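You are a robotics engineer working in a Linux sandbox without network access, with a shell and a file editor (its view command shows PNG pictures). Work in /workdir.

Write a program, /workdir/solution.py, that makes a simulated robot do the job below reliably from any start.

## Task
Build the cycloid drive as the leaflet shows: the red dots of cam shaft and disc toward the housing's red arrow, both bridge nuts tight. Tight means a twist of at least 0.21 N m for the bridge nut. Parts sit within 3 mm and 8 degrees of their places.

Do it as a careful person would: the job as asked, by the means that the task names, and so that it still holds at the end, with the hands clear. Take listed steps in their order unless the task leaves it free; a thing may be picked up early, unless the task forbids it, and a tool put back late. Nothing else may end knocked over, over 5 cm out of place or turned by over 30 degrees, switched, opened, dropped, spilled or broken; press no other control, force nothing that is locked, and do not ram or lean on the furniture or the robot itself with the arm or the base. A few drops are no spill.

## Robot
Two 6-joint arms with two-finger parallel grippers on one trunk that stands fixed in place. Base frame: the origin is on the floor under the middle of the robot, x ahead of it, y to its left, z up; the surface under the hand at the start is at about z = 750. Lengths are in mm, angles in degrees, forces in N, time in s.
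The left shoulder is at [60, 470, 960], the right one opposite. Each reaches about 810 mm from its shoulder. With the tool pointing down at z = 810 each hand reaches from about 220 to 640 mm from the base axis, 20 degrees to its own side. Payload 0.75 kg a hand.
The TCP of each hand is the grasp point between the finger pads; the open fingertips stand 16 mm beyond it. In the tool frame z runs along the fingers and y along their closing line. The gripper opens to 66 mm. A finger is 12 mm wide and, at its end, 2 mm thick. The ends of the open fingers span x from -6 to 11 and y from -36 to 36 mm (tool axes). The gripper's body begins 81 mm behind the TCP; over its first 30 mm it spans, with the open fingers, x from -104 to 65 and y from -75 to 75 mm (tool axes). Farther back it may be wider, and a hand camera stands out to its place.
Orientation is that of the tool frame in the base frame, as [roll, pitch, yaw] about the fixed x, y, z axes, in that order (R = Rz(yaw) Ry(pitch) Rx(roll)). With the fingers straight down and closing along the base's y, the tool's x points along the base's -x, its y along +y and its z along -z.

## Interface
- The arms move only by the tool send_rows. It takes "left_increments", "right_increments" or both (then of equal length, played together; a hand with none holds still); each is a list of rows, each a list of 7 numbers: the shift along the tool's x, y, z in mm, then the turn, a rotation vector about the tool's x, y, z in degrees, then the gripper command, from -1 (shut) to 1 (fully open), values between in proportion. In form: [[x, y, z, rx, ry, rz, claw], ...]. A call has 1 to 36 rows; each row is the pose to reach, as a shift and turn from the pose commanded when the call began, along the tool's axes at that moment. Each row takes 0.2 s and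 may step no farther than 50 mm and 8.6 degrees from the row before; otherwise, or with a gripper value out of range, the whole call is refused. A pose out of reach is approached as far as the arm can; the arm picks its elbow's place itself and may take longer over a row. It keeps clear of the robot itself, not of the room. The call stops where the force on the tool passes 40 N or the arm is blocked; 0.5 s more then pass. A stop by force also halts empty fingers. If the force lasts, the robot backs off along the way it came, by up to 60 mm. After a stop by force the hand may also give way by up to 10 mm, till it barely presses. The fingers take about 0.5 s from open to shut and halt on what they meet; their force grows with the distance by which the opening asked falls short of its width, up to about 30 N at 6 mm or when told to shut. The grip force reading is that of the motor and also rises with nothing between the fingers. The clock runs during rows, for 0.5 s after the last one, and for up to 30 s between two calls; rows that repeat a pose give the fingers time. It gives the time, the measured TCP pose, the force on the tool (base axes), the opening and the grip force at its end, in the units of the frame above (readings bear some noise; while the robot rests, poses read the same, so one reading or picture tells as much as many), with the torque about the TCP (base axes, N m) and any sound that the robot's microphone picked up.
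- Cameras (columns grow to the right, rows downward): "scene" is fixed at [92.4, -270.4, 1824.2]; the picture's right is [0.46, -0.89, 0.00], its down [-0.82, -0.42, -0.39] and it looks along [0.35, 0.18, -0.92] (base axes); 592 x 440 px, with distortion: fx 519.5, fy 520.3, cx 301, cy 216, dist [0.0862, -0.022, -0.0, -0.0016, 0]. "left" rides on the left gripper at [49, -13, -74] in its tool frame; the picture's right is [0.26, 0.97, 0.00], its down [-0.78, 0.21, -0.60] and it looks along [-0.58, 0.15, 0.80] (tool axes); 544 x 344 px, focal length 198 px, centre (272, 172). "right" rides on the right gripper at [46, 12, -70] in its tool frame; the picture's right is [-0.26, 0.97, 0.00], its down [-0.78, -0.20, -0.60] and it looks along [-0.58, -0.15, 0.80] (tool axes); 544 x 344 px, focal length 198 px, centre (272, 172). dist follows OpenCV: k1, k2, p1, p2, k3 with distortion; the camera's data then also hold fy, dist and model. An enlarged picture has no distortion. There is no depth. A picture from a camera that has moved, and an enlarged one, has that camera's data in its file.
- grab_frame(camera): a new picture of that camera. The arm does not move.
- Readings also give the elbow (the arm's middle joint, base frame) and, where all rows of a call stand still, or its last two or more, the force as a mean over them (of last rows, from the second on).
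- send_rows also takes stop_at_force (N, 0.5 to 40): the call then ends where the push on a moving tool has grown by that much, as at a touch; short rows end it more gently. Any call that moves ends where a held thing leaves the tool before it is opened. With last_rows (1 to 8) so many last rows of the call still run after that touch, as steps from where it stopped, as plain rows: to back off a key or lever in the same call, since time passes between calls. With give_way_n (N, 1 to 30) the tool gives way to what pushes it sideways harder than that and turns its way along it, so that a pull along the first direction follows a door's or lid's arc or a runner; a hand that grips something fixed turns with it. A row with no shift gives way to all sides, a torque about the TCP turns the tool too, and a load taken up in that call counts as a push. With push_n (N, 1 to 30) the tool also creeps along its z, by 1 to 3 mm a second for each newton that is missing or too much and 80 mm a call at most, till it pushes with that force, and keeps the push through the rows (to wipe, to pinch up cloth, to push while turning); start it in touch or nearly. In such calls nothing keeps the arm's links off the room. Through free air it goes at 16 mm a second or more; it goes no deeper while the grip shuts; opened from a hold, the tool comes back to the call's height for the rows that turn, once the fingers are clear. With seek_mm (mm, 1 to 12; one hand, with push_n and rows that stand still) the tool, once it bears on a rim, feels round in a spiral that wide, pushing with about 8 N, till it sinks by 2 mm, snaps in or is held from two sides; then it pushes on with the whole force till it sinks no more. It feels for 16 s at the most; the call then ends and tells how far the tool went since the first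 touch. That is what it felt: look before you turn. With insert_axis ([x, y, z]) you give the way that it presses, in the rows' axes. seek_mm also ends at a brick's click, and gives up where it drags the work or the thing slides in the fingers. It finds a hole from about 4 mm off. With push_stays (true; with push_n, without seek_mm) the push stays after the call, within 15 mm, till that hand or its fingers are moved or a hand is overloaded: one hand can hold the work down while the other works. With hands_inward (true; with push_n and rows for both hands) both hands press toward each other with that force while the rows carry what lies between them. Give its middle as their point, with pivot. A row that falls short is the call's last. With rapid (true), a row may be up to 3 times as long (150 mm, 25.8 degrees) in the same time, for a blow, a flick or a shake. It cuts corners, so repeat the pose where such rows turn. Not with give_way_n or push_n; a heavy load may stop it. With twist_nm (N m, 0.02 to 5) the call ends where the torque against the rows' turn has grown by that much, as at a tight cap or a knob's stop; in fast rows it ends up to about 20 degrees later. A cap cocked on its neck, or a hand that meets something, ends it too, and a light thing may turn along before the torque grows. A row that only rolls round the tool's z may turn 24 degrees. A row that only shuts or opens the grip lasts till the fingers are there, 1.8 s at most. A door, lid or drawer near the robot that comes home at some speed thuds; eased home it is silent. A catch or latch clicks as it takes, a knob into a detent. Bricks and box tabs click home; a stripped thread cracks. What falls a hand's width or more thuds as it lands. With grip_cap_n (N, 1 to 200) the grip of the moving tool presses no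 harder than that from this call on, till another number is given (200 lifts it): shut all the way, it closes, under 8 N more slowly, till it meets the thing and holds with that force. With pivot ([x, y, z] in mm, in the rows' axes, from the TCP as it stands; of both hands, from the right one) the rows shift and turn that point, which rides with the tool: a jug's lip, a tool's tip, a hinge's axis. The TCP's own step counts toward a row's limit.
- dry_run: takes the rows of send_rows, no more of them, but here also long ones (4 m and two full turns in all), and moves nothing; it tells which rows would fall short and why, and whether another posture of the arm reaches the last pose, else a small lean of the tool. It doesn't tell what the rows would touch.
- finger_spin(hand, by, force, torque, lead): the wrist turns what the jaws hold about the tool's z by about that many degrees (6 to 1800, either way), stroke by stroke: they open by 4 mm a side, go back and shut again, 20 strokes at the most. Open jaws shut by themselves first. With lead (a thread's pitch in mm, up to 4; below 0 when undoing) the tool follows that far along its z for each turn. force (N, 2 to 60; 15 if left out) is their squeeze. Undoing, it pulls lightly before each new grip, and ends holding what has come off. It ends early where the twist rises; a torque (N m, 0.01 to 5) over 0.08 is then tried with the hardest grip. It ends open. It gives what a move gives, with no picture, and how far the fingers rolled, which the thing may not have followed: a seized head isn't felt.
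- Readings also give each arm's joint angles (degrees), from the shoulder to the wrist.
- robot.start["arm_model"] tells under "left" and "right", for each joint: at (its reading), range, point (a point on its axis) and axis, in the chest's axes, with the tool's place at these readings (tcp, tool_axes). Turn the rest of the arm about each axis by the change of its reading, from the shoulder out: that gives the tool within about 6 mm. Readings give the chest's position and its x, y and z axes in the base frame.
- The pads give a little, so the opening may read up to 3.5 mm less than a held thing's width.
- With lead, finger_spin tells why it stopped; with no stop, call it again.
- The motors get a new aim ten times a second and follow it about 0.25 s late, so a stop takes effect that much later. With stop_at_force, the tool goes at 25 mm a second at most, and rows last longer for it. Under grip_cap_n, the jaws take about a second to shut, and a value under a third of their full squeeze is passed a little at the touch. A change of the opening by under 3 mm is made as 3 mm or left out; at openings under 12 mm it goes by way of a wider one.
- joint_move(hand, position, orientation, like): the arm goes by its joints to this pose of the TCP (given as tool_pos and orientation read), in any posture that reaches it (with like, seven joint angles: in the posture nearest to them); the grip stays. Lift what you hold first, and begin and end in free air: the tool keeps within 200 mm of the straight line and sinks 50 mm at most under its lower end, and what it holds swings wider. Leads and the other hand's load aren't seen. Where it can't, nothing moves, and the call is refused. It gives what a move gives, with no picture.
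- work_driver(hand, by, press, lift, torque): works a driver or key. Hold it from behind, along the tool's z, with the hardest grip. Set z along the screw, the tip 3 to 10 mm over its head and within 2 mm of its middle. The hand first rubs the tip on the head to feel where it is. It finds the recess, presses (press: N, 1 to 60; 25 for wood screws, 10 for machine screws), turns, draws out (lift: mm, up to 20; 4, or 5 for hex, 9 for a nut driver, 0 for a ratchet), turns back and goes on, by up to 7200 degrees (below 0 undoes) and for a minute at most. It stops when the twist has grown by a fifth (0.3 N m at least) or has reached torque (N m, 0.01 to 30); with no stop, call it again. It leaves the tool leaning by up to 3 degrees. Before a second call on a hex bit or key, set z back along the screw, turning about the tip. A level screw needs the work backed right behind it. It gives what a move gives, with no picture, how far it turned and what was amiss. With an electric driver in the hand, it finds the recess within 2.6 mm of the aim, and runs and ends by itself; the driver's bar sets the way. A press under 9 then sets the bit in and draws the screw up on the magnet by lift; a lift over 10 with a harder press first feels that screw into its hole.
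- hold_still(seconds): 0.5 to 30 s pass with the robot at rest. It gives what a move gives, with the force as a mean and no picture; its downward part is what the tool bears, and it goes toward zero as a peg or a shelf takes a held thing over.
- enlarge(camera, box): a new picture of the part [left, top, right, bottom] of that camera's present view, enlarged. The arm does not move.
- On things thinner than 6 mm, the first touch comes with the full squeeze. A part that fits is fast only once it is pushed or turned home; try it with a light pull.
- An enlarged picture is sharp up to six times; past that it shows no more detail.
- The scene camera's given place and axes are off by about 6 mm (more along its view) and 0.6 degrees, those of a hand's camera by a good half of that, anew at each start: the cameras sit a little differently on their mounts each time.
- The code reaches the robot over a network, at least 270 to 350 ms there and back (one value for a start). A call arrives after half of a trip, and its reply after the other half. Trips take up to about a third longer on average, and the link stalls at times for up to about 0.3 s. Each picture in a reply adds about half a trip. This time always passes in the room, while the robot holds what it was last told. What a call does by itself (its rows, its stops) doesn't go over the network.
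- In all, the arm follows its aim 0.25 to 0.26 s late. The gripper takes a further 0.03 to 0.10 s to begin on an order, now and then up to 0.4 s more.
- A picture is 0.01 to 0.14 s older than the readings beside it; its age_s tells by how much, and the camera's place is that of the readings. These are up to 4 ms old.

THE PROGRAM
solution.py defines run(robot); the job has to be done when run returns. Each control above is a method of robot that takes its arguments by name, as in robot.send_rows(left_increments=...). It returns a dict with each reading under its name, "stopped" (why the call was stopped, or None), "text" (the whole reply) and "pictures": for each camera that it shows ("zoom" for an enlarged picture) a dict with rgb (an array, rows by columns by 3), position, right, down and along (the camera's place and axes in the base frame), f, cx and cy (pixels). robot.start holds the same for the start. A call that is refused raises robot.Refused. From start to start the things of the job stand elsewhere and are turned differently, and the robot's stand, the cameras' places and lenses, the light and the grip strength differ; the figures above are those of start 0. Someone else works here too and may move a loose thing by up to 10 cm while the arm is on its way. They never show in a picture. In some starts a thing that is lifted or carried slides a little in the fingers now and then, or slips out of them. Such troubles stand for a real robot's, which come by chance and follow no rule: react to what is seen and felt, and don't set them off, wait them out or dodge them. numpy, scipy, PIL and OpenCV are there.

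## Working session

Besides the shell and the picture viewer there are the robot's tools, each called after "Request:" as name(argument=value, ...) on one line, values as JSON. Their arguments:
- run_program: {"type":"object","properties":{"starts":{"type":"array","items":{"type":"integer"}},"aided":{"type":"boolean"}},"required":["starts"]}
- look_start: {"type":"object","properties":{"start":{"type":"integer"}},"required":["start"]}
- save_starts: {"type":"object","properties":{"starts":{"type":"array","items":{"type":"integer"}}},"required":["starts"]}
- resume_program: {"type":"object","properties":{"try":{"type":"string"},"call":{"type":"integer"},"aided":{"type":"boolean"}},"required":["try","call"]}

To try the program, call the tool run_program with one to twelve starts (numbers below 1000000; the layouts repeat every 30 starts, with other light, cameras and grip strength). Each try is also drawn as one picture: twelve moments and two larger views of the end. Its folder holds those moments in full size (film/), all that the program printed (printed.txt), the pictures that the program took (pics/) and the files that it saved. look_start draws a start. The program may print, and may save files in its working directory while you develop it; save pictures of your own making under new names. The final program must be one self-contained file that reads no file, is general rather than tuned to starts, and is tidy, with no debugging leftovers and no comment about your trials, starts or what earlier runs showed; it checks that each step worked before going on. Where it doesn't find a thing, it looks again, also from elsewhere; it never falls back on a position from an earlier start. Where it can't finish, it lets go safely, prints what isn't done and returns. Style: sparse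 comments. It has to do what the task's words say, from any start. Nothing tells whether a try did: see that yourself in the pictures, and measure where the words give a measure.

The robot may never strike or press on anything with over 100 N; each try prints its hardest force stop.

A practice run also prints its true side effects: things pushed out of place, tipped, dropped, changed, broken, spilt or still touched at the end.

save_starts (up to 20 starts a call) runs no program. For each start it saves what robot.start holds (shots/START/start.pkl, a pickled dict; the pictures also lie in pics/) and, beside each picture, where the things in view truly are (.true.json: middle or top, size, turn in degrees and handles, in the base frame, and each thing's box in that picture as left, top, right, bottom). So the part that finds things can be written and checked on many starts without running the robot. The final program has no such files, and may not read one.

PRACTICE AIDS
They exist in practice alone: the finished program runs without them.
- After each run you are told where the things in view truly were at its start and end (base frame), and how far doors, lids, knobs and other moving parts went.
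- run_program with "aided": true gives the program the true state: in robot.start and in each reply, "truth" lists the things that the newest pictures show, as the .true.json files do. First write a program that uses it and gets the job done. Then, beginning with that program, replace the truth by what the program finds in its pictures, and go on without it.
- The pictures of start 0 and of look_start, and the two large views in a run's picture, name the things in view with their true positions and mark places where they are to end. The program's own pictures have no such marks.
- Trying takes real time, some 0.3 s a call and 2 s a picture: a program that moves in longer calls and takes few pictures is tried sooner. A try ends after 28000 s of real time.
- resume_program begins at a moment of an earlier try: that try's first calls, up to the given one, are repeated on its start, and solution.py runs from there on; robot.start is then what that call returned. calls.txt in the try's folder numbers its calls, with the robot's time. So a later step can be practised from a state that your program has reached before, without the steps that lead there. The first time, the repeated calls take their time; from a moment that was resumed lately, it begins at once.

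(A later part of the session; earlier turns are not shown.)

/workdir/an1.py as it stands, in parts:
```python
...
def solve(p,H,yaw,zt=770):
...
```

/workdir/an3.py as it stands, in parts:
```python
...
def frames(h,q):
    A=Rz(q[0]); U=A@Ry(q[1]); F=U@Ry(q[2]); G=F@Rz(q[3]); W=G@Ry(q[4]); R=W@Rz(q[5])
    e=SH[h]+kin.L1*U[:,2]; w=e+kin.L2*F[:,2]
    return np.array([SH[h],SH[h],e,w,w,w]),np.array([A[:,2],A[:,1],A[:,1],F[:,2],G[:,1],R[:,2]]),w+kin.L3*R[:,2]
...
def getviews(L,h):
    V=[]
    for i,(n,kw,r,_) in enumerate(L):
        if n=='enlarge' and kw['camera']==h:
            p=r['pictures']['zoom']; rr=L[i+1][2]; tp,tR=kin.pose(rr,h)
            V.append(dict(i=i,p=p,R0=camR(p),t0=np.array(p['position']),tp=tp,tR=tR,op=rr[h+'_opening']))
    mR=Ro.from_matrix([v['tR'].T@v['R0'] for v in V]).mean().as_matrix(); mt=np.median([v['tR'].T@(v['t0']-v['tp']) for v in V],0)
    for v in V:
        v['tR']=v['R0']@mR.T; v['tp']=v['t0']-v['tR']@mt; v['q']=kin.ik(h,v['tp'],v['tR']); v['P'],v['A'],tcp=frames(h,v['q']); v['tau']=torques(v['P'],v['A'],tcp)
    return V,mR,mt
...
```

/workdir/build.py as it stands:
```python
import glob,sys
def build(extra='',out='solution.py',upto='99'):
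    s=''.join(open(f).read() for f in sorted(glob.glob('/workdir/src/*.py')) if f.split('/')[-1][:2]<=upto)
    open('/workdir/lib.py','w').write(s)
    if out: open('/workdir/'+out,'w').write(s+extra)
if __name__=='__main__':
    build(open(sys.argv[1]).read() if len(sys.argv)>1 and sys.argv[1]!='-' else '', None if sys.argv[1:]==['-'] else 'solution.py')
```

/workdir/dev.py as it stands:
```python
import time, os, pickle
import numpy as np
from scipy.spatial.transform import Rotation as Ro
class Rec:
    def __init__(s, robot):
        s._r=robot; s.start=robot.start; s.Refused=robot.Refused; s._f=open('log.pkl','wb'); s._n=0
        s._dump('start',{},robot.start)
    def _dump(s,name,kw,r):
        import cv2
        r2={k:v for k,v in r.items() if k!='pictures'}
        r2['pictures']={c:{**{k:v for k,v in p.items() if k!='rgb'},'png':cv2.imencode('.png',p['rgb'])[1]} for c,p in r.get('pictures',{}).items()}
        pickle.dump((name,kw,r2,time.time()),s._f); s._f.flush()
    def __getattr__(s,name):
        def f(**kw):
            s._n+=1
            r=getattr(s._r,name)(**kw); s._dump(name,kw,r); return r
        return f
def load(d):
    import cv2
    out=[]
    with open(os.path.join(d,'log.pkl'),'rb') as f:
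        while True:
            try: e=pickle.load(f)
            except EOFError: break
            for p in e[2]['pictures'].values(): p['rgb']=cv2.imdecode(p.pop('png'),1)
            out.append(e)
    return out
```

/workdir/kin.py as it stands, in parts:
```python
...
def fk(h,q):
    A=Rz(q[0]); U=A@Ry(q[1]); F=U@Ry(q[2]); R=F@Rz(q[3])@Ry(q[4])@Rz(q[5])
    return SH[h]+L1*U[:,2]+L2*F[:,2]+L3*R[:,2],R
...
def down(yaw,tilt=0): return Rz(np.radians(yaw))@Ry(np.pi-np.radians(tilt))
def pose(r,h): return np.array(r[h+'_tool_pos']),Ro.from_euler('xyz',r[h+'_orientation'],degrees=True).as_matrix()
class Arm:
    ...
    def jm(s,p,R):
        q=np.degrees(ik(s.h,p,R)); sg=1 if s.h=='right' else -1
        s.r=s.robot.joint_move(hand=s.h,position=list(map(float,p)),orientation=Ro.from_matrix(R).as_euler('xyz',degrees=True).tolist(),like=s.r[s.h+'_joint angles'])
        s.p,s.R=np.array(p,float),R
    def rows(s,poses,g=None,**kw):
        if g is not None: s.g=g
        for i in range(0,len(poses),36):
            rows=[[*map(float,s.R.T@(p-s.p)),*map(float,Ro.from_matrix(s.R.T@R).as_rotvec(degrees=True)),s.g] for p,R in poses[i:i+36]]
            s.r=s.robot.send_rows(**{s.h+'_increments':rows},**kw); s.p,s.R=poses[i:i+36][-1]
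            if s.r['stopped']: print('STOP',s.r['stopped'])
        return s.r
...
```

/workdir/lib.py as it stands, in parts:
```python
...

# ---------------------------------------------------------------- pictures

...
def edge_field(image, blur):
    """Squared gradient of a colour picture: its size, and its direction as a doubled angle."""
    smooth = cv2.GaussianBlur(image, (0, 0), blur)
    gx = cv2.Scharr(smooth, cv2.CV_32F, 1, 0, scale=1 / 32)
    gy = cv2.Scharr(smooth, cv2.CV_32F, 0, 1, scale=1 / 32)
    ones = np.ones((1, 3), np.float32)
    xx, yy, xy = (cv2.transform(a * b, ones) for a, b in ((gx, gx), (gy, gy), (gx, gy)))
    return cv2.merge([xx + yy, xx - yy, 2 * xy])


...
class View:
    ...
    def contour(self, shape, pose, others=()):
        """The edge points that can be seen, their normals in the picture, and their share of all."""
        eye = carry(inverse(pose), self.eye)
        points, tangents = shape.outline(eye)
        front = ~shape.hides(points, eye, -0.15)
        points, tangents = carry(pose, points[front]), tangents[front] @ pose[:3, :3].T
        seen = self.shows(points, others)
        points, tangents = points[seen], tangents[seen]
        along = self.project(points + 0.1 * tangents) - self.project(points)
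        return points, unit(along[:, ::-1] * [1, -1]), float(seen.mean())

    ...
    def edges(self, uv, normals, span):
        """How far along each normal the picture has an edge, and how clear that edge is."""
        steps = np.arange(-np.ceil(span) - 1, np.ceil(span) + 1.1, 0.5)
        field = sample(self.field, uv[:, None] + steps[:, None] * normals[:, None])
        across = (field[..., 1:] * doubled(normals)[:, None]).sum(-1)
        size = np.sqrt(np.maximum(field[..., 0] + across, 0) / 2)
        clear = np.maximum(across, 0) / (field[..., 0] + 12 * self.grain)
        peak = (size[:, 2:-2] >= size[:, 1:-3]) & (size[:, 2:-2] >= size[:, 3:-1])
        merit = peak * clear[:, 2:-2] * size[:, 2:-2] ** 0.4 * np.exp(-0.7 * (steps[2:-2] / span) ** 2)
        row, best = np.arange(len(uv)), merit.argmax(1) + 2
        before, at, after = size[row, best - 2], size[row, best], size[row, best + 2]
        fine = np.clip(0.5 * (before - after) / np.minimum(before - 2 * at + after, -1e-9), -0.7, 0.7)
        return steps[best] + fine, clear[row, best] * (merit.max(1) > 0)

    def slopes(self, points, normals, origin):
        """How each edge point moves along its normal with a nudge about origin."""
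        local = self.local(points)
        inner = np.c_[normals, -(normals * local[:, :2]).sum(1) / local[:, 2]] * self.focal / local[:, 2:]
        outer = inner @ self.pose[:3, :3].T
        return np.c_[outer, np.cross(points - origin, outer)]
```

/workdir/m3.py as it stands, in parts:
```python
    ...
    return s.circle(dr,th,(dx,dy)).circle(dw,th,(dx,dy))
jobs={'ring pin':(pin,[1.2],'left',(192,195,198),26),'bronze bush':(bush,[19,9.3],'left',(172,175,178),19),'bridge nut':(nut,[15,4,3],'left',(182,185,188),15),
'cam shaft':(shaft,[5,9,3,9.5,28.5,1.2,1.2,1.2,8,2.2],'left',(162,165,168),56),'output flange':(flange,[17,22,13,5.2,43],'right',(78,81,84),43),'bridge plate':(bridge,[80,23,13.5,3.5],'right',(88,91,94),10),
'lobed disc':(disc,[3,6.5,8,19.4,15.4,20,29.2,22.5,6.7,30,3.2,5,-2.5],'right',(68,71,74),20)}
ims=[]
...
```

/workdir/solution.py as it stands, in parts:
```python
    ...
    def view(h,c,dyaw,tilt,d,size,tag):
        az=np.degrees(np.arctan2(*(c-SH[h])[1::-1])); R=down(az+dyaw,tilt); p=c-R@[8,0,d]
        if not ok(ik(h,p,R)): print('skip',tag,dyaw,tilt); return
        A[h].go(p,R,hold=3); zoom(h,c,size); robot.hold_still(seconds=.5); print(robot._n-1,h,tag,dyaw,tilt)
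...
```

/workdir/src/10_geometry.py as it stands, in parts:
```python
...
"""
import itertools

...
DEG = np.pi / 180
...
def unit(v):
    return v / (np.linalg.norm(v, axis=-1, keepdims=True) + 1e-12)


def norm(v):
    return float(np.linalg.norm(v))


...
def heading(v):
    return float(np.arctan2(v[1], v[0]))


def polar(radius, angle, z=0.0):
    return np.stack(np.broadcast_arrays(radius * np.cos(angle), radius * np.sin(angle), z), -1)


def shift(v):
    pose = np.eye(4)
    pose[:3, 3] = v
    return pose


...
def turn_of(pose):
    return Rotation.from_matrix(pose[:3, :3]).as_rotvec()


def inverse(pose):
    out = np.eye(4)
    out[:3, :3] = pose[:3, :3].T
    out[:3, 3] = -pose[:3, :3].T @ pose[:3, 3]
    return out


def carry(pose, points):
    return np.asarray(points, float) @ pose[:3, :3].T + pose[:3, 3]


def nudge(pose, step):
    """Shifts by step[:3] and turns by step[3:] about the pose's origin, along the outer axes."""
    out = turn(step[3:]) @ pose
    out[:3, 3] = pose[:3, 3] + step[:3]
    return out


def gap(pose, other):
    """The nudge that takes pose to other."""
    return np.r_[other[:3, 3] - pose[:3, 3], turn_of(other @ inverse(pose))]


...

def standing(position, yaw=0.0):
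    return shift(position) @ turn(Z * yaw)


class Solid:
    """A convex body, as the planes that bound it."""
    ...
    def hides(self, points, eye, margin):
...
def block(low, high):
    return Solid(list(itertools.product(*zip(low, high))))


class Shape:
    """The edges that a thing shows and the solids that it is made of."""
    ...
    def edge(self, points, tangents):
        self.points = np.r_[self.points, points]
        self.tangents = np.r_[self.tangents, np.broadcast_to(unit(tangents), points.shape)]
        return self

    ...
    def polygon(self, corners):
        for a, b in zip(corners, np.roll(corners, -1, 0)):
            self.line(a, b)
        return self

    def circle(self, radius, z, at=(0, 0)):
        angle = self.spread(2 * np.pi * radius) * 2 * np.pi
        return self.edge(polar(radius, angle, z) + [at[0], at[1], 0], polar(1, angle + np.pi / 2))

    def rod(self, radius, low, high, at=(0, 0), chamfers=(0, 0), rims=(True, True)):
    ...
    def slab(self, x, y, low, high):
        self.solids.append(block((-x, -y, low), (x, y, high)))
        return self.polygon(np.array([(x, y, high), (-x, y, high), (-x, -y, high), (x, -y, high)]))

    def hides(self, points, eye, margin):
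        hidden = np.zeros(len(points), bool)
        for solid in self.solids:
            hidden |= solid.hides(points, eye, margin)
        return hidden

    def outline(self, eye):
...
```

View /workdir/v/a.png

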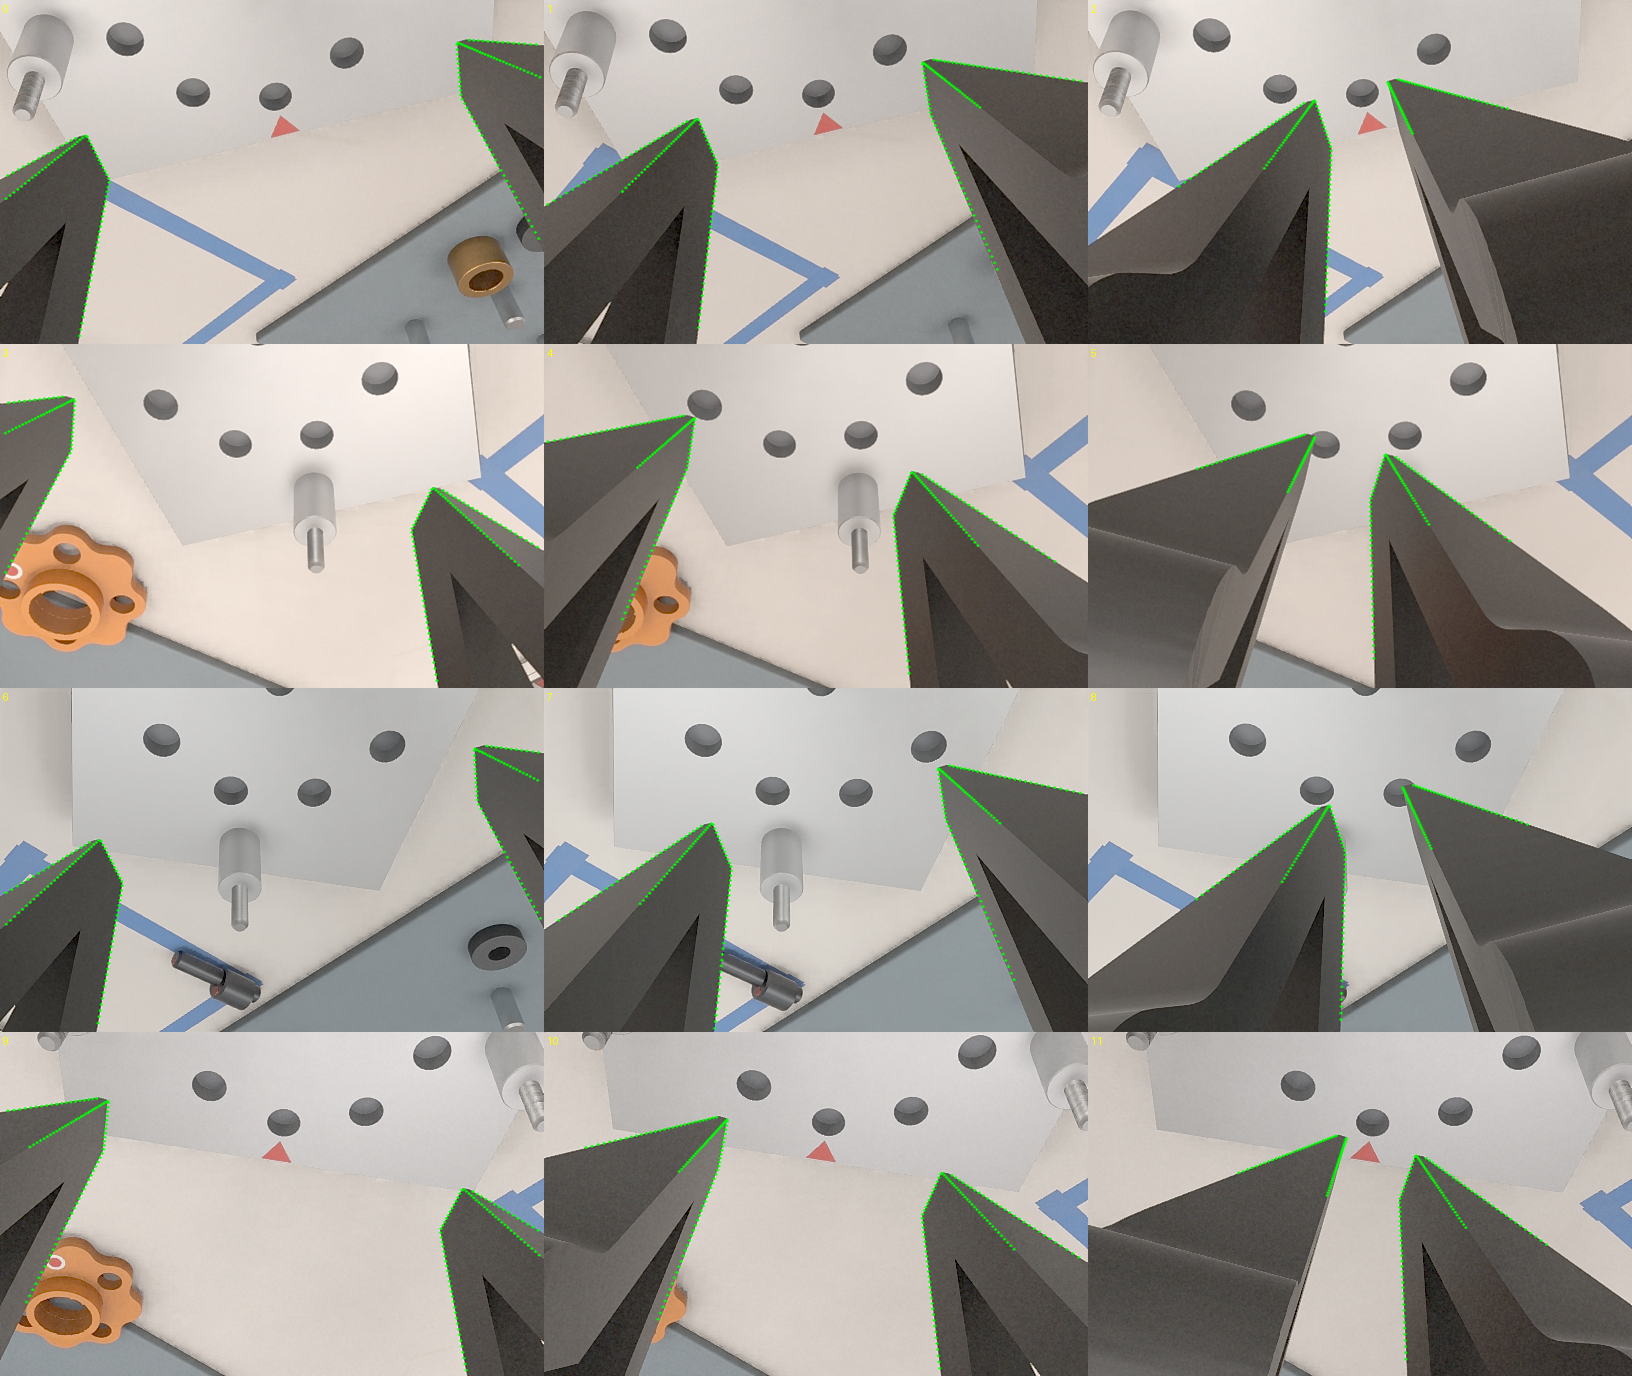

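```bash
cd /workdir && cat > src/20_parts.py <<'E'


# ---------------------------------------------------------------- parts

TABLE = 750.0
MAT_SIDE, MAT_HEIGHT = 240.0, 8.0
PLATE = 25.8
RING = polar(45.0, np.arange(9) * 40 * DEG)
POSTS = np.array([(0, 68.0, 0), (0, -68.0, 0)])
ECCENTRIC = 3.0


class Kind:
    """What all parts of one sort share.

    period: the turn about z after which it looks the same, 0 for any.
    grip: the width between the fingers and the heights at which they may take it.
    marks: points that are red.
    """

    def __init__(self, name, shape, period=0.0, grip=None, marks=(), stain=None, rolls=0.0,
                 reversible=False):
        self.name, self.shape, self.period, self.grip = name, shape, period, grip
        self.marks = np.array(marks, float).reshape(-1, 3)
        self.stain, self.rolls, self.reversible = stain, rolls, reversible
        self.corners = np.concatenate([solid.corners for solid in shape.solids])
        self.height = self.corners[:, 2].max()
        self.radius = np.linalg.norm(self.corners[:, :2], axis=1).max()
        self.middle = Z * self.height / 2
        self.span = 2 * np.linalg.norm(self.corners - self.middle, axis=1).max()


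def housing_shape():
    shape = Shape(2.0).slab(64, 82, 12, PLATE)
    shape.solids.append(block((-66, -85, 0), (66, 85, 12)))
    shape.circle(5.17, PLATE)
    for hole in RING:
        shape.circle(6.17, PLATE, hole)
    for post in POSTS:
        shape.rod(7.5, PLATE, PLATE + 26.3, post, rims=(False, True))
        shape.rod(3.0, PLATE + 26.3, PLATE + 45.35, post, chamfers=(0, 1.05), rims=(False, True))
    return shape.polygon(np.array([(53.55, 0, 0), (63, 6, 0), (63, -6, 0)]) + Z * (PLATE + 0.25))


def shaft_shape():
    shape = Shape(1.2).rod(5, 0, 8.9, chamfers=(1.2, 0), rims=(True, False))
    shape.rod(9, 8.9, 28.7, (ECCENTRIC, 0), chamfers=(0, 1.15))
    return shape.rod(5, 28.7, 55.6, chamfers=(0, 1.2), rims=(False, True)).circle(2.3, 28.8, (7.95, 0))


def disc_shape():
    t = np.arange(150) * 2 * np.pi / 150
    tangent = unit(polar(45, t + np.pi / 2) - polar(9 * ECCENTRIC, 9 * t + np.pi / 2))
    profile = polar(45, t) - polar(ECCENTRIC, 9 * t) - 6.65 * np.cross(tangent, Z)
    shape = Shape(2.0).edge(profile + Z * 8.1, tangent).rod(19.4, 8.1, 20, rims=(False, True))
    shape.solids.append(Solid([p + Z * z for p in profile[::3] for z in (0, 8.1)]))
    for hole in polar(29.1, (22.5 + 90 * np.arange(4)) * DEG):
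        shape.circle(6.65, 8.1, hole)
    return shape.circle(15.4, 20).circle(3.35, 8.2, (29.5, -2.65)).circle(5.25, 8.2, (29.5, -2.65))


def flange_shape():
    shape = Shape(2.0).rod(36, 17.3, 22.3).rod(14, 22.3, 42.5, rims=(False, True)).circle(5.43, 42.5)
    shape.solids += flange_pins().solids
    return shape


def flange_pins():
    shape = Shape(0.7)
    for pin in polar(29.1, (22.5 + 90 * np.arange(4)) * DEG):
        shape.rod(3.0, 0, 17.3, pin, chamfers=(0.8, 0), rims=(False, False))
    return shape


def bridge_shape():
    shape = Shape(2.0).slab(22.6, 80, 0, 10).circle(14.7, 10)
    for post in POSTS:
        shape.circle(3.6, 10, post)
    return shape


def nut_shape():
    shape = Shape(1.5).rod(15.05, 4.7, 15).circle(3.05, 15)
    shape.solids += Shape().rod(7.5, 0, 4.7).solids
    return shape


def mat_shape():
    return Shape(6.0).slab(MAT_SIDE / 2, MAT_SIDE / 2, 0, MAT_HEIGHT)


HOUSING = Kind("housing", housing_shape(), 2 * np.pi, marks=[(60, 0, PLATE + 0.3)])
MAT = Kind("mat", mat_shape(), np.pi / 2)
PIN = Kind("ring pin", Shape(1.2).rod(6, 0, 26, chamfers=(1.2, 1.2)), grip=(12, (18.5,)), rolls=6,
           reversible=True)
SHAFT = Kind("cam shaft", shaft_shape(), 2 * np.pi, (10, (46,)), [(7.95, 0, 28.9), (2, 0, 55.8)], "dark", 9)
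BUSH = Kind("bush", Shape(1.5).rod(15, 0, 19.2).circle(9.45, 19.2).circle(9.45, 0), grip=(30, (13,)),
            stain="warm", rolls=15, reversible=True)
DISC = Kind("lobed disc", disc_shape(), 2 * np.pi, (38.8, (16.5,)), [(29.5, -2.65, 8.3)], "warm")
FLANGE = Kind("output flange", flange_shape(), grip=(28, (34,)))
BRIDGE = Kind("bridge plate", bridge_shape(), np.pi, (45.2, (7,)), stain="blue")
NUT = Kind("bridge nut", nut_shape(), grip=(30.5, (11,)), stain="warm")


class Thing:
    """A part, with its pose and the covariance of a nudge from that pose."""

    def __init__(self, kind, pose, place=3.0, angle=3 * DEG):
        self.kind, self.shape, self.pose = kind, kind.shape, pose
        self.doubt(place, angle)

    def doubt(self, place, angle):
        self.spread = np.diag(np.r_[np.ones(3) * place, np.ones(3) * angle] ** 2)

    @property
    def middle(self):
        return carry(self.pose, self.kind.middle)

    @property
    def body(self):
        return self.shape, self.pose


# ---------------------------------------------------------------- the hand

TIP = 16.0
PAD_X = 3.3
FINGER_SECTIONS = [(TIP, -1.7, 8.3, 0.0, 1.7), (-15, -12.3, 14.8, 3.15, 14.9), (-33, -18, 27, 5, 24),
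                   (-50, -18, 30, 5, 26), (-81, -18, 20, 5, 26)]


def finger_corners(section, side, opening):
    z, back, front, inner, outer = section
    return np.array([(x, side * (opening / 2 + y), z)
                     for x, y in ((back, inner), (front, inner), (front, outer), (back, outer))])


def finger_solids(opening):
    shape = Shape()
    for side in (1, -1):
        rings = [finger_corners(section, side, opening) for section in FINGER_SECTIONS]
        shape.solids += [Solid(np.concatenate(part)) for part in (rings[:2], rings[1:3], rings[2:])]
    return shape


def finger_edges(opening):
    shape = Shape(1.0)
    for side in (1, -1):
        tip, root = (finger_corners(section, side, opening) for section in FINGER_SECTIONS[:2])
        shape.line(tip[0], tip[1]).line(tip[0], root[0]).line(tip[2], root[2])
    return shape


def finger_points(opening):
    points = []
    for side in (1, -1):
        rings = np.array([finger_corners(section, side, opening) for section in FINGER_SECTIONS])
        rings = np.concatenate([rings, (rings + np.roll(rings, 1, 1)) / 2], 1)
        for low, high, count in zip(rings, rings[1:], (6, 2, 2, 2)):
            points += [low + (high - low) * k / count for k in range(count)]
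    return np.concatenate(points)


def lattice(xs, ys, zs):
    return np.array(list(itertools.product(xs, ys, zs)), float)


BODY_POINTS = np.concatenate([
    lattice((-25, 25), np.linspace(-75, 75, 7), (-81, -110)),
    lattice((40, 68), (-28, 0, 28), (-68, -95)),
    lattice((-104, -80, -55), (-32, 0, 32), (-85,)),
    lattice((-120,), (-32, 0, 32), (-105, -130, -155)),
    lattice((-35, 35), (-35, 35), (-140, -170, -200, -230)),
])
E
cat > src/30_view.py <<'E'


# ---------------------------------------------------------------- pictures

def sample(image, uv):
    uv = np.ascontiguousarray(uv, np.float32)
    flat = uv.reshape(-1, 2)
    padded = np.zeros(((len(flat) // 256 + 1) * 256, 2), np.float32)
    padded[:len(flat)] = flat
    out = cv2.remap(image, padded.reshape(-1, 256, 2), None, cv2.INTER_LINEAR)
    return out.reshape((len(padded),) + image.shape[2:])[:len(flat)].reshape(uv.shape[:-1] + image.shape[2:])


def edge_field(image):
    """Squared gradient of a colour picture: its size, and its direction as a doubled angle."""
    smooth = cv2.GaussianBlur(image, (0, 0), 1.0)
    gx = cv2.Scharr(smooth, cv2.CV_32F, 1, 0, scale=1 / 32)
    gy = cv2.Scharr(smooth, cv2.CV_32F, 0, 1, scale=1 / 32)
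    ones = np.ones((1, 3), np.float32)
    xx, yy, xy = (cv2.transform(a * b, ones) for a, b in ((gx, gx), (gy, gy), (gx, gy)))
    return cv2.merge([xx + yy, xx - yy, 2 * xy])


def doubled(normals):
    return np.stack([normals[..., 0] ** 2 - normals[..., 1] ** 2, 2 * normals[..., 0] * normals[..., 1]], -1)


class View:
    """A picture, the camera's pose, and the bodies before the lens in the camera's frame."""

    def __init__(self, rgb, focal, centre, pose, screens=(), joints=None):
        self.rgb, self.focal, self.centre = rgb, focal, np.asarray(centre, float)
        self.pose, self.screens, self.joints = pose, list(screens), joints
        self.size = np.array(rgb.shape[1::-1])
        self.reduced = {}

    @functools.cached_property
    def field(self):
        return edge_field(np.sqrt(self.rgb.astype(np.float32) + 4))

    @functools.cached_property
    def grain(self):
        return float(np.median(self.field[::3, ::3, 0])) + 2e-4

    @functools.cached_property
    def flow(self):
        return self.field[..., 1:] / (self.field[..., :1] + 6 * self.grain)

    @property
    def eye(self):
        return self.pose[:3, 3]

    def seen_from(self, pose):
        other = copy.copy(self)
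        other.pose = pose
        return other

    def coarse(self, point, scale):
        """The same view with about so many pixels to a mm at that point."""
        steps = max(0, round(2 * np.log2(self.scale(point) / scale)))
        if steps == 0:
            return self
        if steps not in self.reduced:
            k = 2 ** (-steps / 2)
            rgb = cv2.resize(self.rgb.astype(np.float32), None, fx=k, fy=k, interpolation=cv2.INTER_AREA)
            self.reduced[steps] = View(rgb, self.focal * k, (self.centre + 0.5) * k - 0.5, self.pose)
        small = self.reduced[steps]
        small.pose, small.screens = self.pose, self.screens
        return small

    def local(self, points):
        return (points - self.eye) @ self.pose[:3, :3]

    def project(self, points):
        local = self.local(points)
        return self.focal * local[..., :2] / np.maximum(local[..., 2:], 1) + self.centre

    def rays(self, uv):
        flat = (np.asarray(uv, float) - self.centre) / self.focal
        return np.concatenate([flat, np.ones(flat.shape[:-1] + (1,))], -1) @ self.pose[:3, :3].T

    def on_level(self, uv, z):
        rays = self.rays(uv)
        return self.eye + rays * ((z - self.eye[2]) / np.minimum(rays[..., 2:], -1e-3))

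    def scale(self, point):
        return self.focal / max(self.local(point)[2], 1)

    def shows(self, points, others=(), border=3):
        uv = self.project(points)
        seen = ((uv > border) & (uv < self.size - 1 - border)).all(1) & (self.local(points)[:, 2] > 20)
        bodies = [(shape, self.pose @ pose, 0.8) for shape, pose in self.screens]
        for shape, pose, margin in bodies + [(shape, pose, 0.3) for shape, pose in others]:
            if seen.any():
                back = inverse(pose)
                seen[seen] = ~shape.hides(carry(back, points[seen]), carry(back, self.eye), margin)
        return seen

    def contour(self, shape, pose, others=()):
        """The edge points that can be seen, their normals in the picture, and their share of all."""
        eye = carry(inverse(pose), self.eye)
        points, tangents = shape.outline(eye)
        front = ~shape.hides(points, eye, -0.15)
        points, tangents = carry(pose, points[front]), tangents[front] @ pose[:3, :3].T
        seen = self.shows(points, others)
        points, tangents = points[seen], tangents[seen]
        along = self.project(points + 0.1 * tangents) - self.project(points)
        return points, unit(along[:, ::-1] * [1, -1]), float(seen.mean())

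    def scan(self, points, normals, offsets):
        """How well the picture's edges agree with a contour, for each of these shifts of it."""
        local = self.local(points).astype(np.float32)
        moves = (offsets @ self.pose[:3, :3]).astype(np.float32)
        x, y, z = (moves[:, k, None] + local[:, k] for k in range(3))
        zoom = np.float32(self.focal) / np.maximum(z, 1)
        u, v = x * zoom + np.float32(self.centre[0]), y * zoom + np.float32(self.centre[1])
        flow = cv2.remap(self.flow, u, v, cv2.INTER_LINEAR)
        return flow.reshape(len(moves), -1) @ doubled(normals).astype(np.float32).ravel() / len(points)

    def edges(self, uv, normals, span):
        """How far along each normal the picture has an edge, and how clear that edge is."""
        steps = np.arange(-np.ceil(span) - 1, np.ceil(span) + 1.1, 0.5)
        field = sample(self.field, uv[:, None] + steps[:, None] * normals[:, None])
        across = (field[..., 1:] * doubled(normals)[:, None]).sum(-1)
        size = np.sqrt(np.maximum(field[..., 0] + across, 0) / 2)
        clear = np.maximum(across, 0) / (field[..., 0] + 12 * self.grain)
        peak = (size[:, 2:-2] >= size[:, 1:-3]) & (size[:, 2:-2] >= size[:, 3:-1])
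        merit = peak * clear[:, 2:-2] * size[:, 2:-2] ** 0.4 * np.exp(-0.7 * (steps[2:-2] / span) ** 2)
        row, best = np.arange(len(uv)), merit.argmax(1) + 2
        before, at, after = size[row, best - 2], size[row, best], size[row, best + 2]
        fine = np.clip(0.5 * (before - after) / np.minimum(before - 2 * at + after, -1e-9), -0.7, 0.7)
        return steps[best] + fine, clear[row, best] * (merit.max(1) > 0)

    def slopes(self, points, normals, origin):
        """How each edge point moves along its normal with a nudge about origin."""
        local = self.local(points)
        inner = np.c_[normals, -(normals * local[:, :2]).sum(1) / local[:, 2]] * self.focal / local[:, 2:]
        outer = inner @ self.pose[:3, :3].T
        return np.c_[outer, np.cross(points - origin, outer)]

    def redness(self, points, others=()):
        """For the points in sight, whether each is red."""
        r, g, b = sample(self.rgb.astype(np.float32), self.project(points[self.shows(points, others)])).T
        return (r > 1.6 * g + 5) & (g < 1.35 * b + 10)


# ---------------------------------------------------------------- fitting shapes to pictures

class Fit:
    """A shape's pose in one view, how firmly the view fixes it, and how well the edges agree."""

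    def __init__(self, view, shape, pose, prior, firmness, others=(), spans=(1.6, 0.9, 0.5, 0.3)):
        self.view, self.pose, self.score, self.share = view, pose, 0.0, 0.0
        self.firmness, self.pull = np.zeros((6, 6)), np.zeros(6)
        for span in spans:
            points, normals, self.share = view.contour(shape, self.pose, others)
            if len(points) < 12:
                self.score = 0.0
                return
            span = max(2.0, span * view.scale(points.mean(0)))
            offsets, clear = view.edges(view.project(points), normals, span)
            slopes = view.slopes(points, normals, self.pose[:3, 3])
            back, step = firmness @ gap(self.pose, prior), np.zeros(6)
            for soft in (1.0, 0.6, 0.4, 0.3):
                weight = clear / (1 + ((offsets - slopes @ step) / (soft * span)) ** 2)
                self.firmness = slopes.T @ (slopes * weight[:, None])
                step = np.linalg.solve(self.firmness + firmness, slopes.T @ (weight * offsets) + back)
            misses = offsets - slopes @ step
            self.pull = slopes.T @ (weight * misses)
            self.pose = nudge(self.pose, step)
            self.score = float((np.sqrt(clear) * np.exp(-0.5 * (misses / (0.5 * span)) ** 2)).mean())

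    def softened(self, slack):
        """Firmness and pull, given that the camera's own pose is known only so well."""
        ease = np.linalg.inv(np.eye(6) + self.firmness * slack ** 2)
        firmness = ease @ self.firmness
        return (firmness + firmness.T) / 2, ease @ self.pull


def grid(reach, step, axes=(X, Y)):
    line = np.arange(-round(reach / step), round(reach / step) + 1) * step
    a, b = (v.ravel() for v in np.meshgrid(line, line))
    return a[:, None] * axes[0] + b[:, None] * axes[1]


def match(view, shape, poses, offsets, step, others=(), keep=3):
    """The best of these poses, each moved by its best offset."""
    found = []
    for pose in poses:
        small = view.coarse(pose[:3, 3], 1.8 / step)
        points, normals, share = small.contour(shape, pose, others)
        if len(points) >= 12:
            thin = slice(None, None, len(points) // 120 + 1)
            scores = small.scan(points[thin], normals[thin], offsets)
            found.append((float(scores.max()) * min(1.0, 2 * share), shift(offsets[scores.argmax()]) @ pose))
    return sorted(found, key=lambda item: -item[0])[:keep]
E
sed -i 's/^import itertools/import copy\nimport functools\nimport itertools/' src/10_geometry.py
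cat > src/40_arm.py <<'E'


# ---------------------------------------------------------------- the arms

UPPER_ARM, FOREARM, HAND = 305.94, 300.0, 199.8
LOWEST = np.array([-150, -50, 20, -150, 8, -168]) * DEG
HIGHEST = np.array([150, 79, 150, 150, 118, 168]) * DEG
FULL_OPENING = 66.0
SAG = np.array([0, 0.2, 0.15, 0.1, 0.2, 0]) * DEG


def about(axis, angle):
    c, s = np.cos(angle), np.sin(angle)
    i, j = (axis + 1) % 3, (axis + 2) % 3
    out = np.zeros(np.shape(angle) + (3, 3))
    out[..., axis, axis] = 1
    out[..., i, i], out[..., i, j], out[..., j, i], out[..., j, j] = c, -s, s, c
    return out


def compose(rotation, position):
    pose = np.zeros(np.broadcast_shapes(rotation.shape[:-2], np.shape(position)[:-1]) + (4, 4))
    pose[..., :3, :3], pose[..., :3, 3], pose[..., 3, 3] = rotation, position, 1
    return pose


def pointing_down(yaw, tilt):
    """Tool axes that lean toward yaw by tilt, with the camera on the lower side."""
    return about(2, yaw) @ about(1, np.pi - tilt)


class Linkage:
    """The kinematics of one arm."""

    def __init__(self, shoulder):
        self.shoulder = np.array(shoulder, float)

    def chain(self, joints):
        """The joints' points and axes, and the tool's pose."""
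        base = about(2, joints[..., 0])
        upper = base @ about(1, joints[..., 1])
        fore = upper @ about(1, joints[..., 2])
        rolled = fore @ about(2, joints[..., 3])
        tool = rolled @ about(1, joints[..., 4]) @ about(2, joints[..., 5])
        elbow = self.shoulder + UPPER_ARM * upper[..., 2]
        wrist = elbow + FOREARM * fore[..., 2]
        shoulder = np.broadcast_to(self.shoulder, wrist.shape)
        points = np.stack([shoulder, shoulder, elbow, wrist, wrist, wrist], -2)
        axes = np.stack([base[..., 2], base[..., 1], base[..., 1], fore[..., 2], rolled[..., 1], tool[..., 2]], -2)
        return points, axes, compose(tool, wrist + HAND * tool[..., 2])

    def pose(self, joints):
        return self.chain(joints)[2]

    def joints(self, pose):
        wrist = pose[..., :3, 3] - HAND * pose[..., :3, 2] - self.shoulder
        cosine = ((wrist ** 2).sum(-1) - UPPER_ARM ** 2 - FOREARM ** 2) / (2 * UPPER_ARM * FOREARM)
        bend = np.arccos(np.clip(cosine, -1, 1))
        swing = np.arctan2(wrist[..., 1], wrist[..., 0])
        lift = (np.arctan2(np.hypot(wrist[..., 0], wrist[..., 1]), wrist[..., 2])
                - np.arctan2(FOREARM * np.sin(bend), UPPER_ARM + FOREARM * np.cos(bend)))
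        m = np.swapaxes(about(2, swing) @ about(1, lift + bend), -1, -2) @ pose[..., :3, :3]
        return np.stack([swing, lift, bend, np.arctan2(m[..., 1, 2], m[..., 0, 2]),
                         np.arccos(np.clip(m[..., 2, 2], -1, 1)), np.arctan2(m[..., 2, 1], -m[..., 2, 0])], -1)

    def torques(self, joints):
        """What the arm's own weight puts on each joint, in N m."""
        points, axes, tool = self.chain(joints)
        elbow, wrist = points[..., 2, :], points[..., 3, :]
        masses = [(0.79, 0.3 * self.shoulder + 0.7 * elbow, 2), (0.73, (elbow + wrist) / 2, 3),
                  (0.9, wrist + 70 * tool[..., :3, 2] - 8 * tool[..., :3, 0], 6)]
        total = np.zeros(np.shape(joints))
        for mass, at, count in masses:
            lever = at[..., None, :] - points[..., :count, :]
            total[..., :count] += 0.0098 * mass * (axes[..., :count, 1] * lever[..., 0]
                                                   - axes[..., :count, 0] * lever[..., 1])
        return total

    def slopes(self, joints, point):
        """How a nudge about that point, carried by the tool, follows from the joints."""
        points, axes, _ = self.chain(joints)
        return np.c_[np.cross(axes, point - points), axes].T


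def lens_pose(picture):
    axes = np.array([picture[key] for key in ("right", "down", "along")], float).T
    return compose(Rotation.from_matrix(axes).as_matrix(), np.array(picture["position"], float))


class Arm:
    """One arm. Joints are as the motors read them; poses are where the hand truly is."""

    def __init__(self, robot, side):
        self.robot, self.side = robot, side
        self.sign = 1 if side == "left" else -1
        self.linkage = Linkage((60, 470 * self.sign, 960))
        self.read(robot.start)
        self.aim = self.joints.copy()
        self.claw = 1.0
        self.load = None
        wide = robot.start["pictures"][side]
        self.wide = View(np.asarray(wide["rgb"]), wide["f"], (wide["cx"] - 0.5, wide["cy"] - 0.5), np.eye(4))
        self.given_mount = inverse(self.linkage.pose(self.joints)) @ lens_pose(wide)
        self.errors = np.zeros(18)

    def read(self, reply):
        self.reply = reply
        axes = Rotation.from_euler("xyz", reply[self.side + "_orientation"], degrees=True).as_matrix()
        self.joints = self.linkage.joints(compose(axes, np.array(reply[self.side + "_tool_pos"], float)))
        self.opening = float(reply[self.side + "_opening"])
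        return reply

    # errors holds the joints' offsets, their bending under load, and a nudge of the camera's mount

    def true_joints(self, joints, errors=None):
        errors = self.errors if errors is None else errors
        return joints + errors[:6] + errors[6:12] * self.linkage.torques(joints)

    def pose_at(self, joints):
        return self.linkage.pose(self.true_joints(joints))

    def joints_for(self, pose):
        joints = self.linkage.joints(pose)
        return 2 * joints - self.true_joints(joints)

    def leeway(self, joints):
        return np.minimum(joints - LOWEST, HIGHEST - joints).min(-1)

    @property
    def tool(self):
        return self.pose_at(self.joints)

    @property
    def mount(self):
        return nudge(self.given_mount, self.errors[12:])

    def picture(self, points=None):
        """A view of the whole field, or enlarged so that it just holds these points."""
        if points is None:
            shot = self.robot.grab_frame(camera=self.side)["pictures"][self.side]
        else:
            uv, size = self.wide.seen_from(self.tool @ self.mount).project(points), self.wide.size
            box = size * np.clip(((uv.max(0) - uv.min(0)) / size).max(), 1 / 6, 1)
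            corner = np.clip((uv.max(0) + uv.min(0) - box) / 2, 0, size - box)
            box = [int(round(v)) for v in (*corner, *(corner + box))]
            shot = self.robot.enlarge(camera=self.side, box=box)["pictures"]["zoom"]
        self.joints = self.linkage.joints(lens_pose(shot) @ inverse(self.given_mount))
        back = inverse(self.mount)
        return View(np.asarray(shot["rgb"])[..., :3], float(shot["f"]), (shot["cx"] - 0.5, shot["cy"] - 0.5),
                    self.tool @ self.mount, [(finger_solids(self.opening), back)], self.joints)

    def send(self, path, **options):
        """Plays a list of joint aims, one a row."""
        for first in range(0, len(path), 36):
            part = np.array(path[first:first + 36])
            steps = inverse(self.linkage.pose(self.aim)) @ self.linkage.pose(part)
            turns = Rotation.from_matrix(steps[:, :3, :3]).as_rotvec(degrees=True)
            rows = np.c_[steps[:, :3, 3], turns, np.full(len(part), self.claw)].tolist()
            self.read(self.robot.send_rows(**{self.side + "_increments": rows}, **options))
            self.aim = part[-1]
            if self.reply["stopped"]:
                return False
        return True

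    def stride(self, start, end, pace):
        """Joint aims from start to end, in steps no longer than pace mm."""
        poses = self.linkage.pose(start + np.linspace(0, 1, 9)[:, None] * (end - start))
        steps = np.array([gap(a, b) for a, b in zip(poses, poses[1:])])
        rows = 8 * max(np.linalg.norm(steps[:, :3], axis=1).max() / pace,
                       np.linalg.norm(steps[:, 3:], axis=1).max() / (min(8.0, pace / 3) * DEG))
        count = int(rows) + 1
        return list(start + (np.arange(1, count + 1) / count)[:, None] * (end - start))

    def aim_for(self, joints):
        return joints - SAG * self.linkage.torques(joints)

    def go(self, stations, pace=45.0, rest=1):
        path = [self.aim]
        for joints in stations:
            path += self.stride(path[-1], self.aim_for(joints), pace)
        return self.send(path[1:] + path[-1:] * rest)

    def jump(self, joints):
        """Goes there by an order that doesn't build on the last aim."""
        aim = self.aim_for(joints)
        pose = self.linkage.pose(aim)
        angles = Rotation.from_matrix(pose[:3, :3]).as_euler("xyz", degrees=True)
        self.read(self.robot.joint_move(hand=self.side, position=pose[:3, 3].tolist(), orientation=angles.tolist(),
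                                        like=list(self.reply[self.side + "_joint angles"])))
        self.aim = aim

    def open_to(self, opening, rows=2):
        self.claw = float(np.clip(2 * opening / FULL_OPENING - 1, -1, 1))
        self.send([self.aim] * rows)
E
python3 build.py - && python3 - <<'E'
from lib import *
import kin,time
L=Linkage((60,-470,960)); q=np.array([[.7,.6,1.2,.2,1.1,-.4]]*3); T=L.pose(q); print(L.joints(T)[0], kin.fk('right',q[0])[0],T[0,:3,3], L.torques(q)[0])
import an3; print(an3.torques(*an3.frames('right',q[0])))
for k in (HOUSING,MAT,PIN,SHAFT,BUSH,DISC,FLANGE,BRIDGE,NUT): print(k.name,k.height,k.radius,k.span,len(k.shape.points))
t=time.time(); finger_solids(30); print(time.time()-t, len(finger_points(30)),len(BODY_POINTS))
E
```

```text
[ 0.7  0.6  1.2  0.2  1.1 -0.4] [ 429.96404268 -112.1312954   953.8016923 ] [ 429.96404268 -112.1312954   953.8016923 ] [ 0.00000000e+00  7.53189025e+00  3.83625061e+00 -1.26977196e-01
  2.04254459e-01  6.24187108e-03]
[ 0.    7.47  3.77 -0.11  0.14  0.  ]
housing 71.15 107.61505470890214 226.6855145350051 571
mat 8.0 169.7056274847714 339.5055227827671 160
ring pin 26.0 6.000000000000001 27.71569952211201 112
cam shaft 55.6 12.0 56.11702059090451 239
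bush 19.2 15.000000000000002 35.61797299117399 204
lobed disc 20.0 41.33376817216486 85.05246360477204 369
output flange 42.5 36.0 76.08202870049844 287
bridge plate 10.0 83.1309809878363 166.56242073168846 272
bridge nut 15.0 15.050000000000002 33.630492116530206 139
0.0017325878143310547 192 74
```

```bash
cd /workdir && cat > src/50_room.py <<'E'


# ---------------------------------------------------------------- room to move

class Terrain:
    """The height of everything on the table, to tell where a hand may go."""

    ORIGIN, SIZE = np.array([60.0, -720.0]), (760, 1440)
    OWN_FRAME = (180.0, 875.0)
    LEAFLET_LEAN, LEAFLET_HEIGHT = 0.45, 270.0

    def __init__(self, table, bodies, leaflet):
        self.heights = np.full(self.SIZE, table, np.float32)
        x = np.arange(self.SIZE[0]) + self.ORIGIN[0]
        self.heights += np.clip((x - leaflet) / self.LEAFLET_LEAN, 0, self.LEAFLET_HEIGHT)[:, None]
        self.heights[x < self.OWN_FRAME[0]] = self.OWN_FRAME[1]
        for shape, pose in bodies:
            for solid in shape.solids:
                self.paint(solid, pose)
        self.widened = {0: self.heights}

    def paint(self, solid, pose):
        corners = carry(pose, solid.corners)[:, :2] - self.ORIGIN
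        low = np.clip(np.floor(corners.min(0)), 0, self.SIZE).astype(int)
        high = np.clip(np.ceil(corners.max(0)) + 1, 0, self.SIZE).astype(int)
        x, y = np.ogrid[low[0]:high[0], low[1]:high[1]]
        planes = solid.planes @ inverse(pose)
        steep = np.where(np.abs(planes[:, 2]) < 1e-4, 1e-4, planes[:, 2])
        z = -((x[..., None] + self.ORIGIN[0]) * planes[:, 0] + (y[..., None] + self.ORIGIN[1]) * planes[:, 1]
              + planes[:, 3] - 0.3) / steep
        top, bottom = z[..., steep > 0].min(-1), z[..., steep < 0].max(-1)
        window = self.heights[low[0]:high[0], low[1]:high[1]]
        window[:] = np.where(top >= bottom, np.maximum(window, top - 0.3), window)

    def height(self, points, margin=0):
        """The greatest height within margin of each point."""
        if margin not in self.widened:
            kernel = cv2.getStructuringElement(cv2.MORPH_ELLIPSE if margin < 8 else cv2.MORPH_RECT,
                                               (2 * margin + 1,) * 2)
            self.widened[margin] = cv2.dilate(self.heights, kernel)
        cells = np.clip(np.rint(points[..., :2] - self.ORIGIN).astype(int), 0, np.array(self.SIZE) - 1)
        return self.widened[margin][cells[..., 0], cells[..., 1]]

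    def headroom(self, poses, points, margin):
        """For each pose, how far the lowest of these points stays above what is beneath it."""
        placed = np.swapaxes(poses[..., :3, :3] @ points.T, -1, -2) + poses[..., None, :3, 3]
        return (placed[..., 2] - self.height(placed, margin)).min(-1)


def hull_points(arm):
    points = [finger_points(max(arm.opening, 1.0))[::2], BODY_POINTS]
    if arm.load:
        corners = arm.load.kind.corners
        points.append(carry(arm.load.pose, corners[::len(corners) // 80 + 1]))
        points.append(carry(arm.load.pose, arm.load.shape.points[::4]))
    return np.concatenate(points)


def raised(arm, pose, rise):
    """The joints for the pose that much higher, drawn in where it would be out of reach."""
    pose = shift(Z * rise) @ pose
    inward = unit((arm.linkage.shoulder - pose[:3, 3]) * [1, 1, 0])
    for pull in range(0, 100, 2):
        joints = arm.joints_for(shift(inward * pull) @ pose)
        if joints[2] >= LOWEST[2] and joints[1] <= HIGHEST[1] + DEG:
            break
    return np.clip(joints, LOWEST - 3 * DEG, HIGHEST + 3 * DEG)


def travel(arm, terrain, goal, pace=45.0):
    """Goes to the goal's joints, over whatever is in the way."""
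    points = hull_points(arm)
    here, there = arm.tool, arm.pose_at(goal)
    ends = [(carry(pose, points)[:, 2].min(), pose) for pose in (here, there)]
    lowest = min(z for z, _ in ends)
    for level in lowest + np.array([0, 15, 30, 50, 75, 105, 140, 180, 230]):
        first, last = (raised(arm, pose, max(level - z, 0)) for z, pose in ends)
        poses = arm.pose_at(first + np.linspace(0, 1, 40)[:, None] * (last - first))
        if terrain.headroom(poses, points, 12).min() > 12:
            break
    stations = []
    if level > ends[0][0] + 1:
        stations += [raised(arm, here, (level - ends[0][0]) * k) for k in (0.25, 0.5, 1)]
    if level > ends[1][0] + 1:
        stations += [raised(arm, there, (level - ends[1][0]) * k) for k in (1, 0.5, 0.25)]
    return arm.go(stations + [goal], pace)


def viewpoint(arm, terrain, point, distance, way):
    """Joints from which the camera sees the point from about that far, and about along way."""
    swing = heading(point - arm.linkage.shoulder)
    yaw, tilt, reach = (v.ravel() for v in np.meshgrid(
        swing + np.arange(-150, 151, 15) * DEG, np.arange(-30, 51, 10) * DEG, (1, 1.2, 1.5, 2)))
    lens = arm.mount[:3, 3]
    ray = unit(np.array([20, 0, TIP]) - lens)
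    axes = pointing_down(yaw, tilt)
    poses = compose(axes, point - axes @ lens - (axes @ ray) * (distance * reach)[:, None])
    joints = arm.joints_for(poses)
    cost = (np.arccos(np.clip(axes @ ray @ unit(way), -1, 1)) / (10 * DEG) + 4 * (reach - 1)
            + np.abs(joints - arm.joints).max(1) / (90 * DEG) + np.abs(joints[:, 3]) / (60 * DEG))
    cost += 1e3 * (arm.leeway(joints) < 0) + 1e3 * (terrain.headroom(poses, hull_points(arm), 12) < 15)
    return joints[cost.argmin()] if cost.min() < 1e3 else None


def slanted(bearing, angle):
    """The way of a look toward bearing, by angle off straight down."""
    return polar(np.sin(angle), bearing, -np.cos(angle))


def box_around(point, reach, low=0.0, high=0.0):
    return point + lattice((-reach, reach), (-reach, reach), (low, high))
E
cat > t1.py <<'E'

import sys; sys.path.insert(0,'/workdir')
from dev import Rec
import pickle
def run(robot):
    robot=Rec(robot); tr={t['name']:t for t in robot.start['truth']}
    arms={s:Arm(robot,s) for s in ('left','right')}; D=[]; F=[]
    park=lambda a:a.joints_for(compose(pointing_down(np.array(0.),np.array(0.)),np.array([320,a.sign*480,985.])))
    for a in arms.values(): a.jump(park(a))
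    Ht=tr['drive housing']; H=standing([*Ht['centre'][:2],750],(Ht['yaw']-90)*DEG)
    box=Shape(); box.solids.append(block((-400,-700,0),(400,700,65)))
    ter=Terrain(750,[(HOUSING.shape,H),(box,shift([400,0,750]))],505)
    def shot(a,tag,pts):
        v=a.picture(pts); D.append((a.side,tag,cv2.imencode('.png',v.rgb)[1],v.focal,v.centre,v.joints,a.opening))
    def look(a,tag,p,dist,way,reach):
        q=viewpoint(a,ter,p,dist,way)
        if q is None: print('none',a.side,tag,p); return
        if not travel(a,ter,q): print('stop',a.side,tag,a.reply['stopped']); a.jump(q)
        shot(a,tag,box_around(p,reach))
    for s in ('right','left'):
        a=arms[s]; c=H[:3,3]+[0,0,26]; sw=heading(c-a.linkage.shoulder)
        if s=='right':
            for x,y in ((330,-140),(330,-10),(450,-140),(450,-10)): look(a,'find',np.array([x,y,776.]),290,slanted(0,10*DEG),110)
        for b,ang,d in ((0,20,200),(70,30,190),(140,25,190),(-140,25,190),(-70,40,190),(0,55,200),(50,50,230),(0,5,150)):
            look(a,'housing',c,d,slanted(sw+b*DEG,ang*DEG),62)
        look(a,'housing',c,230,slanted(sw,25*DEG),62)
        for op in (40,66):
            a.open_to(op,3); shot(a,'fingers',carry(a.tool,np.r_[finger_edges(op).points[::5]]))
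        if s=='left': P=[(x,y) for x in (270,400,530) for y in (110,330)]
        else: P=[(x,y) for x in (330,490) for y in (-280,-470)]
        for b in (50,-50):
            for x,y in P:
                p=np.array([x,y,765.]); look(a,'survey',p,250,slanted(heading(p-a.linkage.shoulder)+b*DEG,25*DEG),75 if s=='left' else 95)
            P=P[::-1]
        rng=np.random.default_rng(int(c[0])); n=0
        while n<14:
            p=np.array([rng.uniform(240,450),a.sign*rng.uniform(-100,400),rng.uniform(850,880)])
            T=compose(pointing_down(np.array(heading(p-a.linkage.shoulder)+rng.uniform(-1,1)*(1.2 if n%2 else 2.6)),np.array(rng.uniform(-15,35)*DEG*(n%2))),p); q=a.joints_for(T)
            if a.leeway(q)<0 or ter.headroom(T,hull_points(a),12)<15: continue
            n+=1; travel(a,ter,q+np.array([0,-3,-1,0,0,0])*DEG); a.go([q],12); rec=[(a.reply['time_s'],a.aim,a.joints)]
            for k in range(3): a.send([a.aim]*8); rec.append((a.reply['time_s'],a.aim,a.joints))
            F.append((s,rec))
        travel(a,ter,park(a))
    a=arms['right']
    for x in (200,240,280):
        for yaw in (0,90,170):
            T=compose(pointing_down(np.array(yaw*DEG),np.array(0.)),np.array([x,-250,900.])); rows=[]
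            for z in np.arange(900,745,-10):
                T[2,3]=z; S=inverse(a.linkage.pose(a.aim))@T; rows.append([*S[:3,3],*(turn_of(S)/DEG),1])
            if Ht['centre'][0]%3==0: print(x,yaw,robot.dry_run(right_increments=np.array(rows).tolist())['text'][:400],file=open('dry.txt','a'))
    pickle.dump((D,F,{s:a.given_mount for s,a in arms.items()},robot.start['truth']),open('data.pkl','wb'))
E
python3 build.py t1.py && python3 - <<'E'
from solution import *
import pickle,time
class Fake:
    start=pickle.load(open('shots/0/start.pkl','rb'))
a=Arm(Fake,'right'); print(a.given_mount)
H=standing([417,-135,750],.3); t=time.time(); ter=Terrain(750,[(HOUSING.shape,H),(MAT.shape,standing([400,200,750])),(DISC.shape,standing([400,-300,750]))],505); print(time.time()-t)
t=time.time(); q=viewpoint(a,ter,np.array([417,-135,776.]),200,slanted(0,.3)); print(q/DEG,time.time()-t)
a.go=lambda s,p:print(np.array(s)/DEG); travel(a,ter,q)
E
```

```text
[[-2.55813951e-01 -7.75560714e-01 -5.77117667e-01  4.53751955e+01]
 [ 9.66723379e-01 -2.03828783e-01 -1.54595390e-01  1.16915445e+01]
 [ 2.26491919e-03 -5.97460799e-01  8.01894921e-01 -7.08548476e+01]
 [ 0.00000000e+00  0.00000000e+00  0.00000000e+00  1.00000000e+00]]
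0.02782154083251953
[ 4.50889126e+01  4.07035204e+01  6.80792303e+01 -2.15572648e-15
  7.12172493e+01  1.69098415e+01] 0.01659226417541504
[[ 4.50889126e+01  4.07035204e+01  6.80792303e+01 -2.15572648e-15
   7.12172493e+01  1.69098415e+01]]
```

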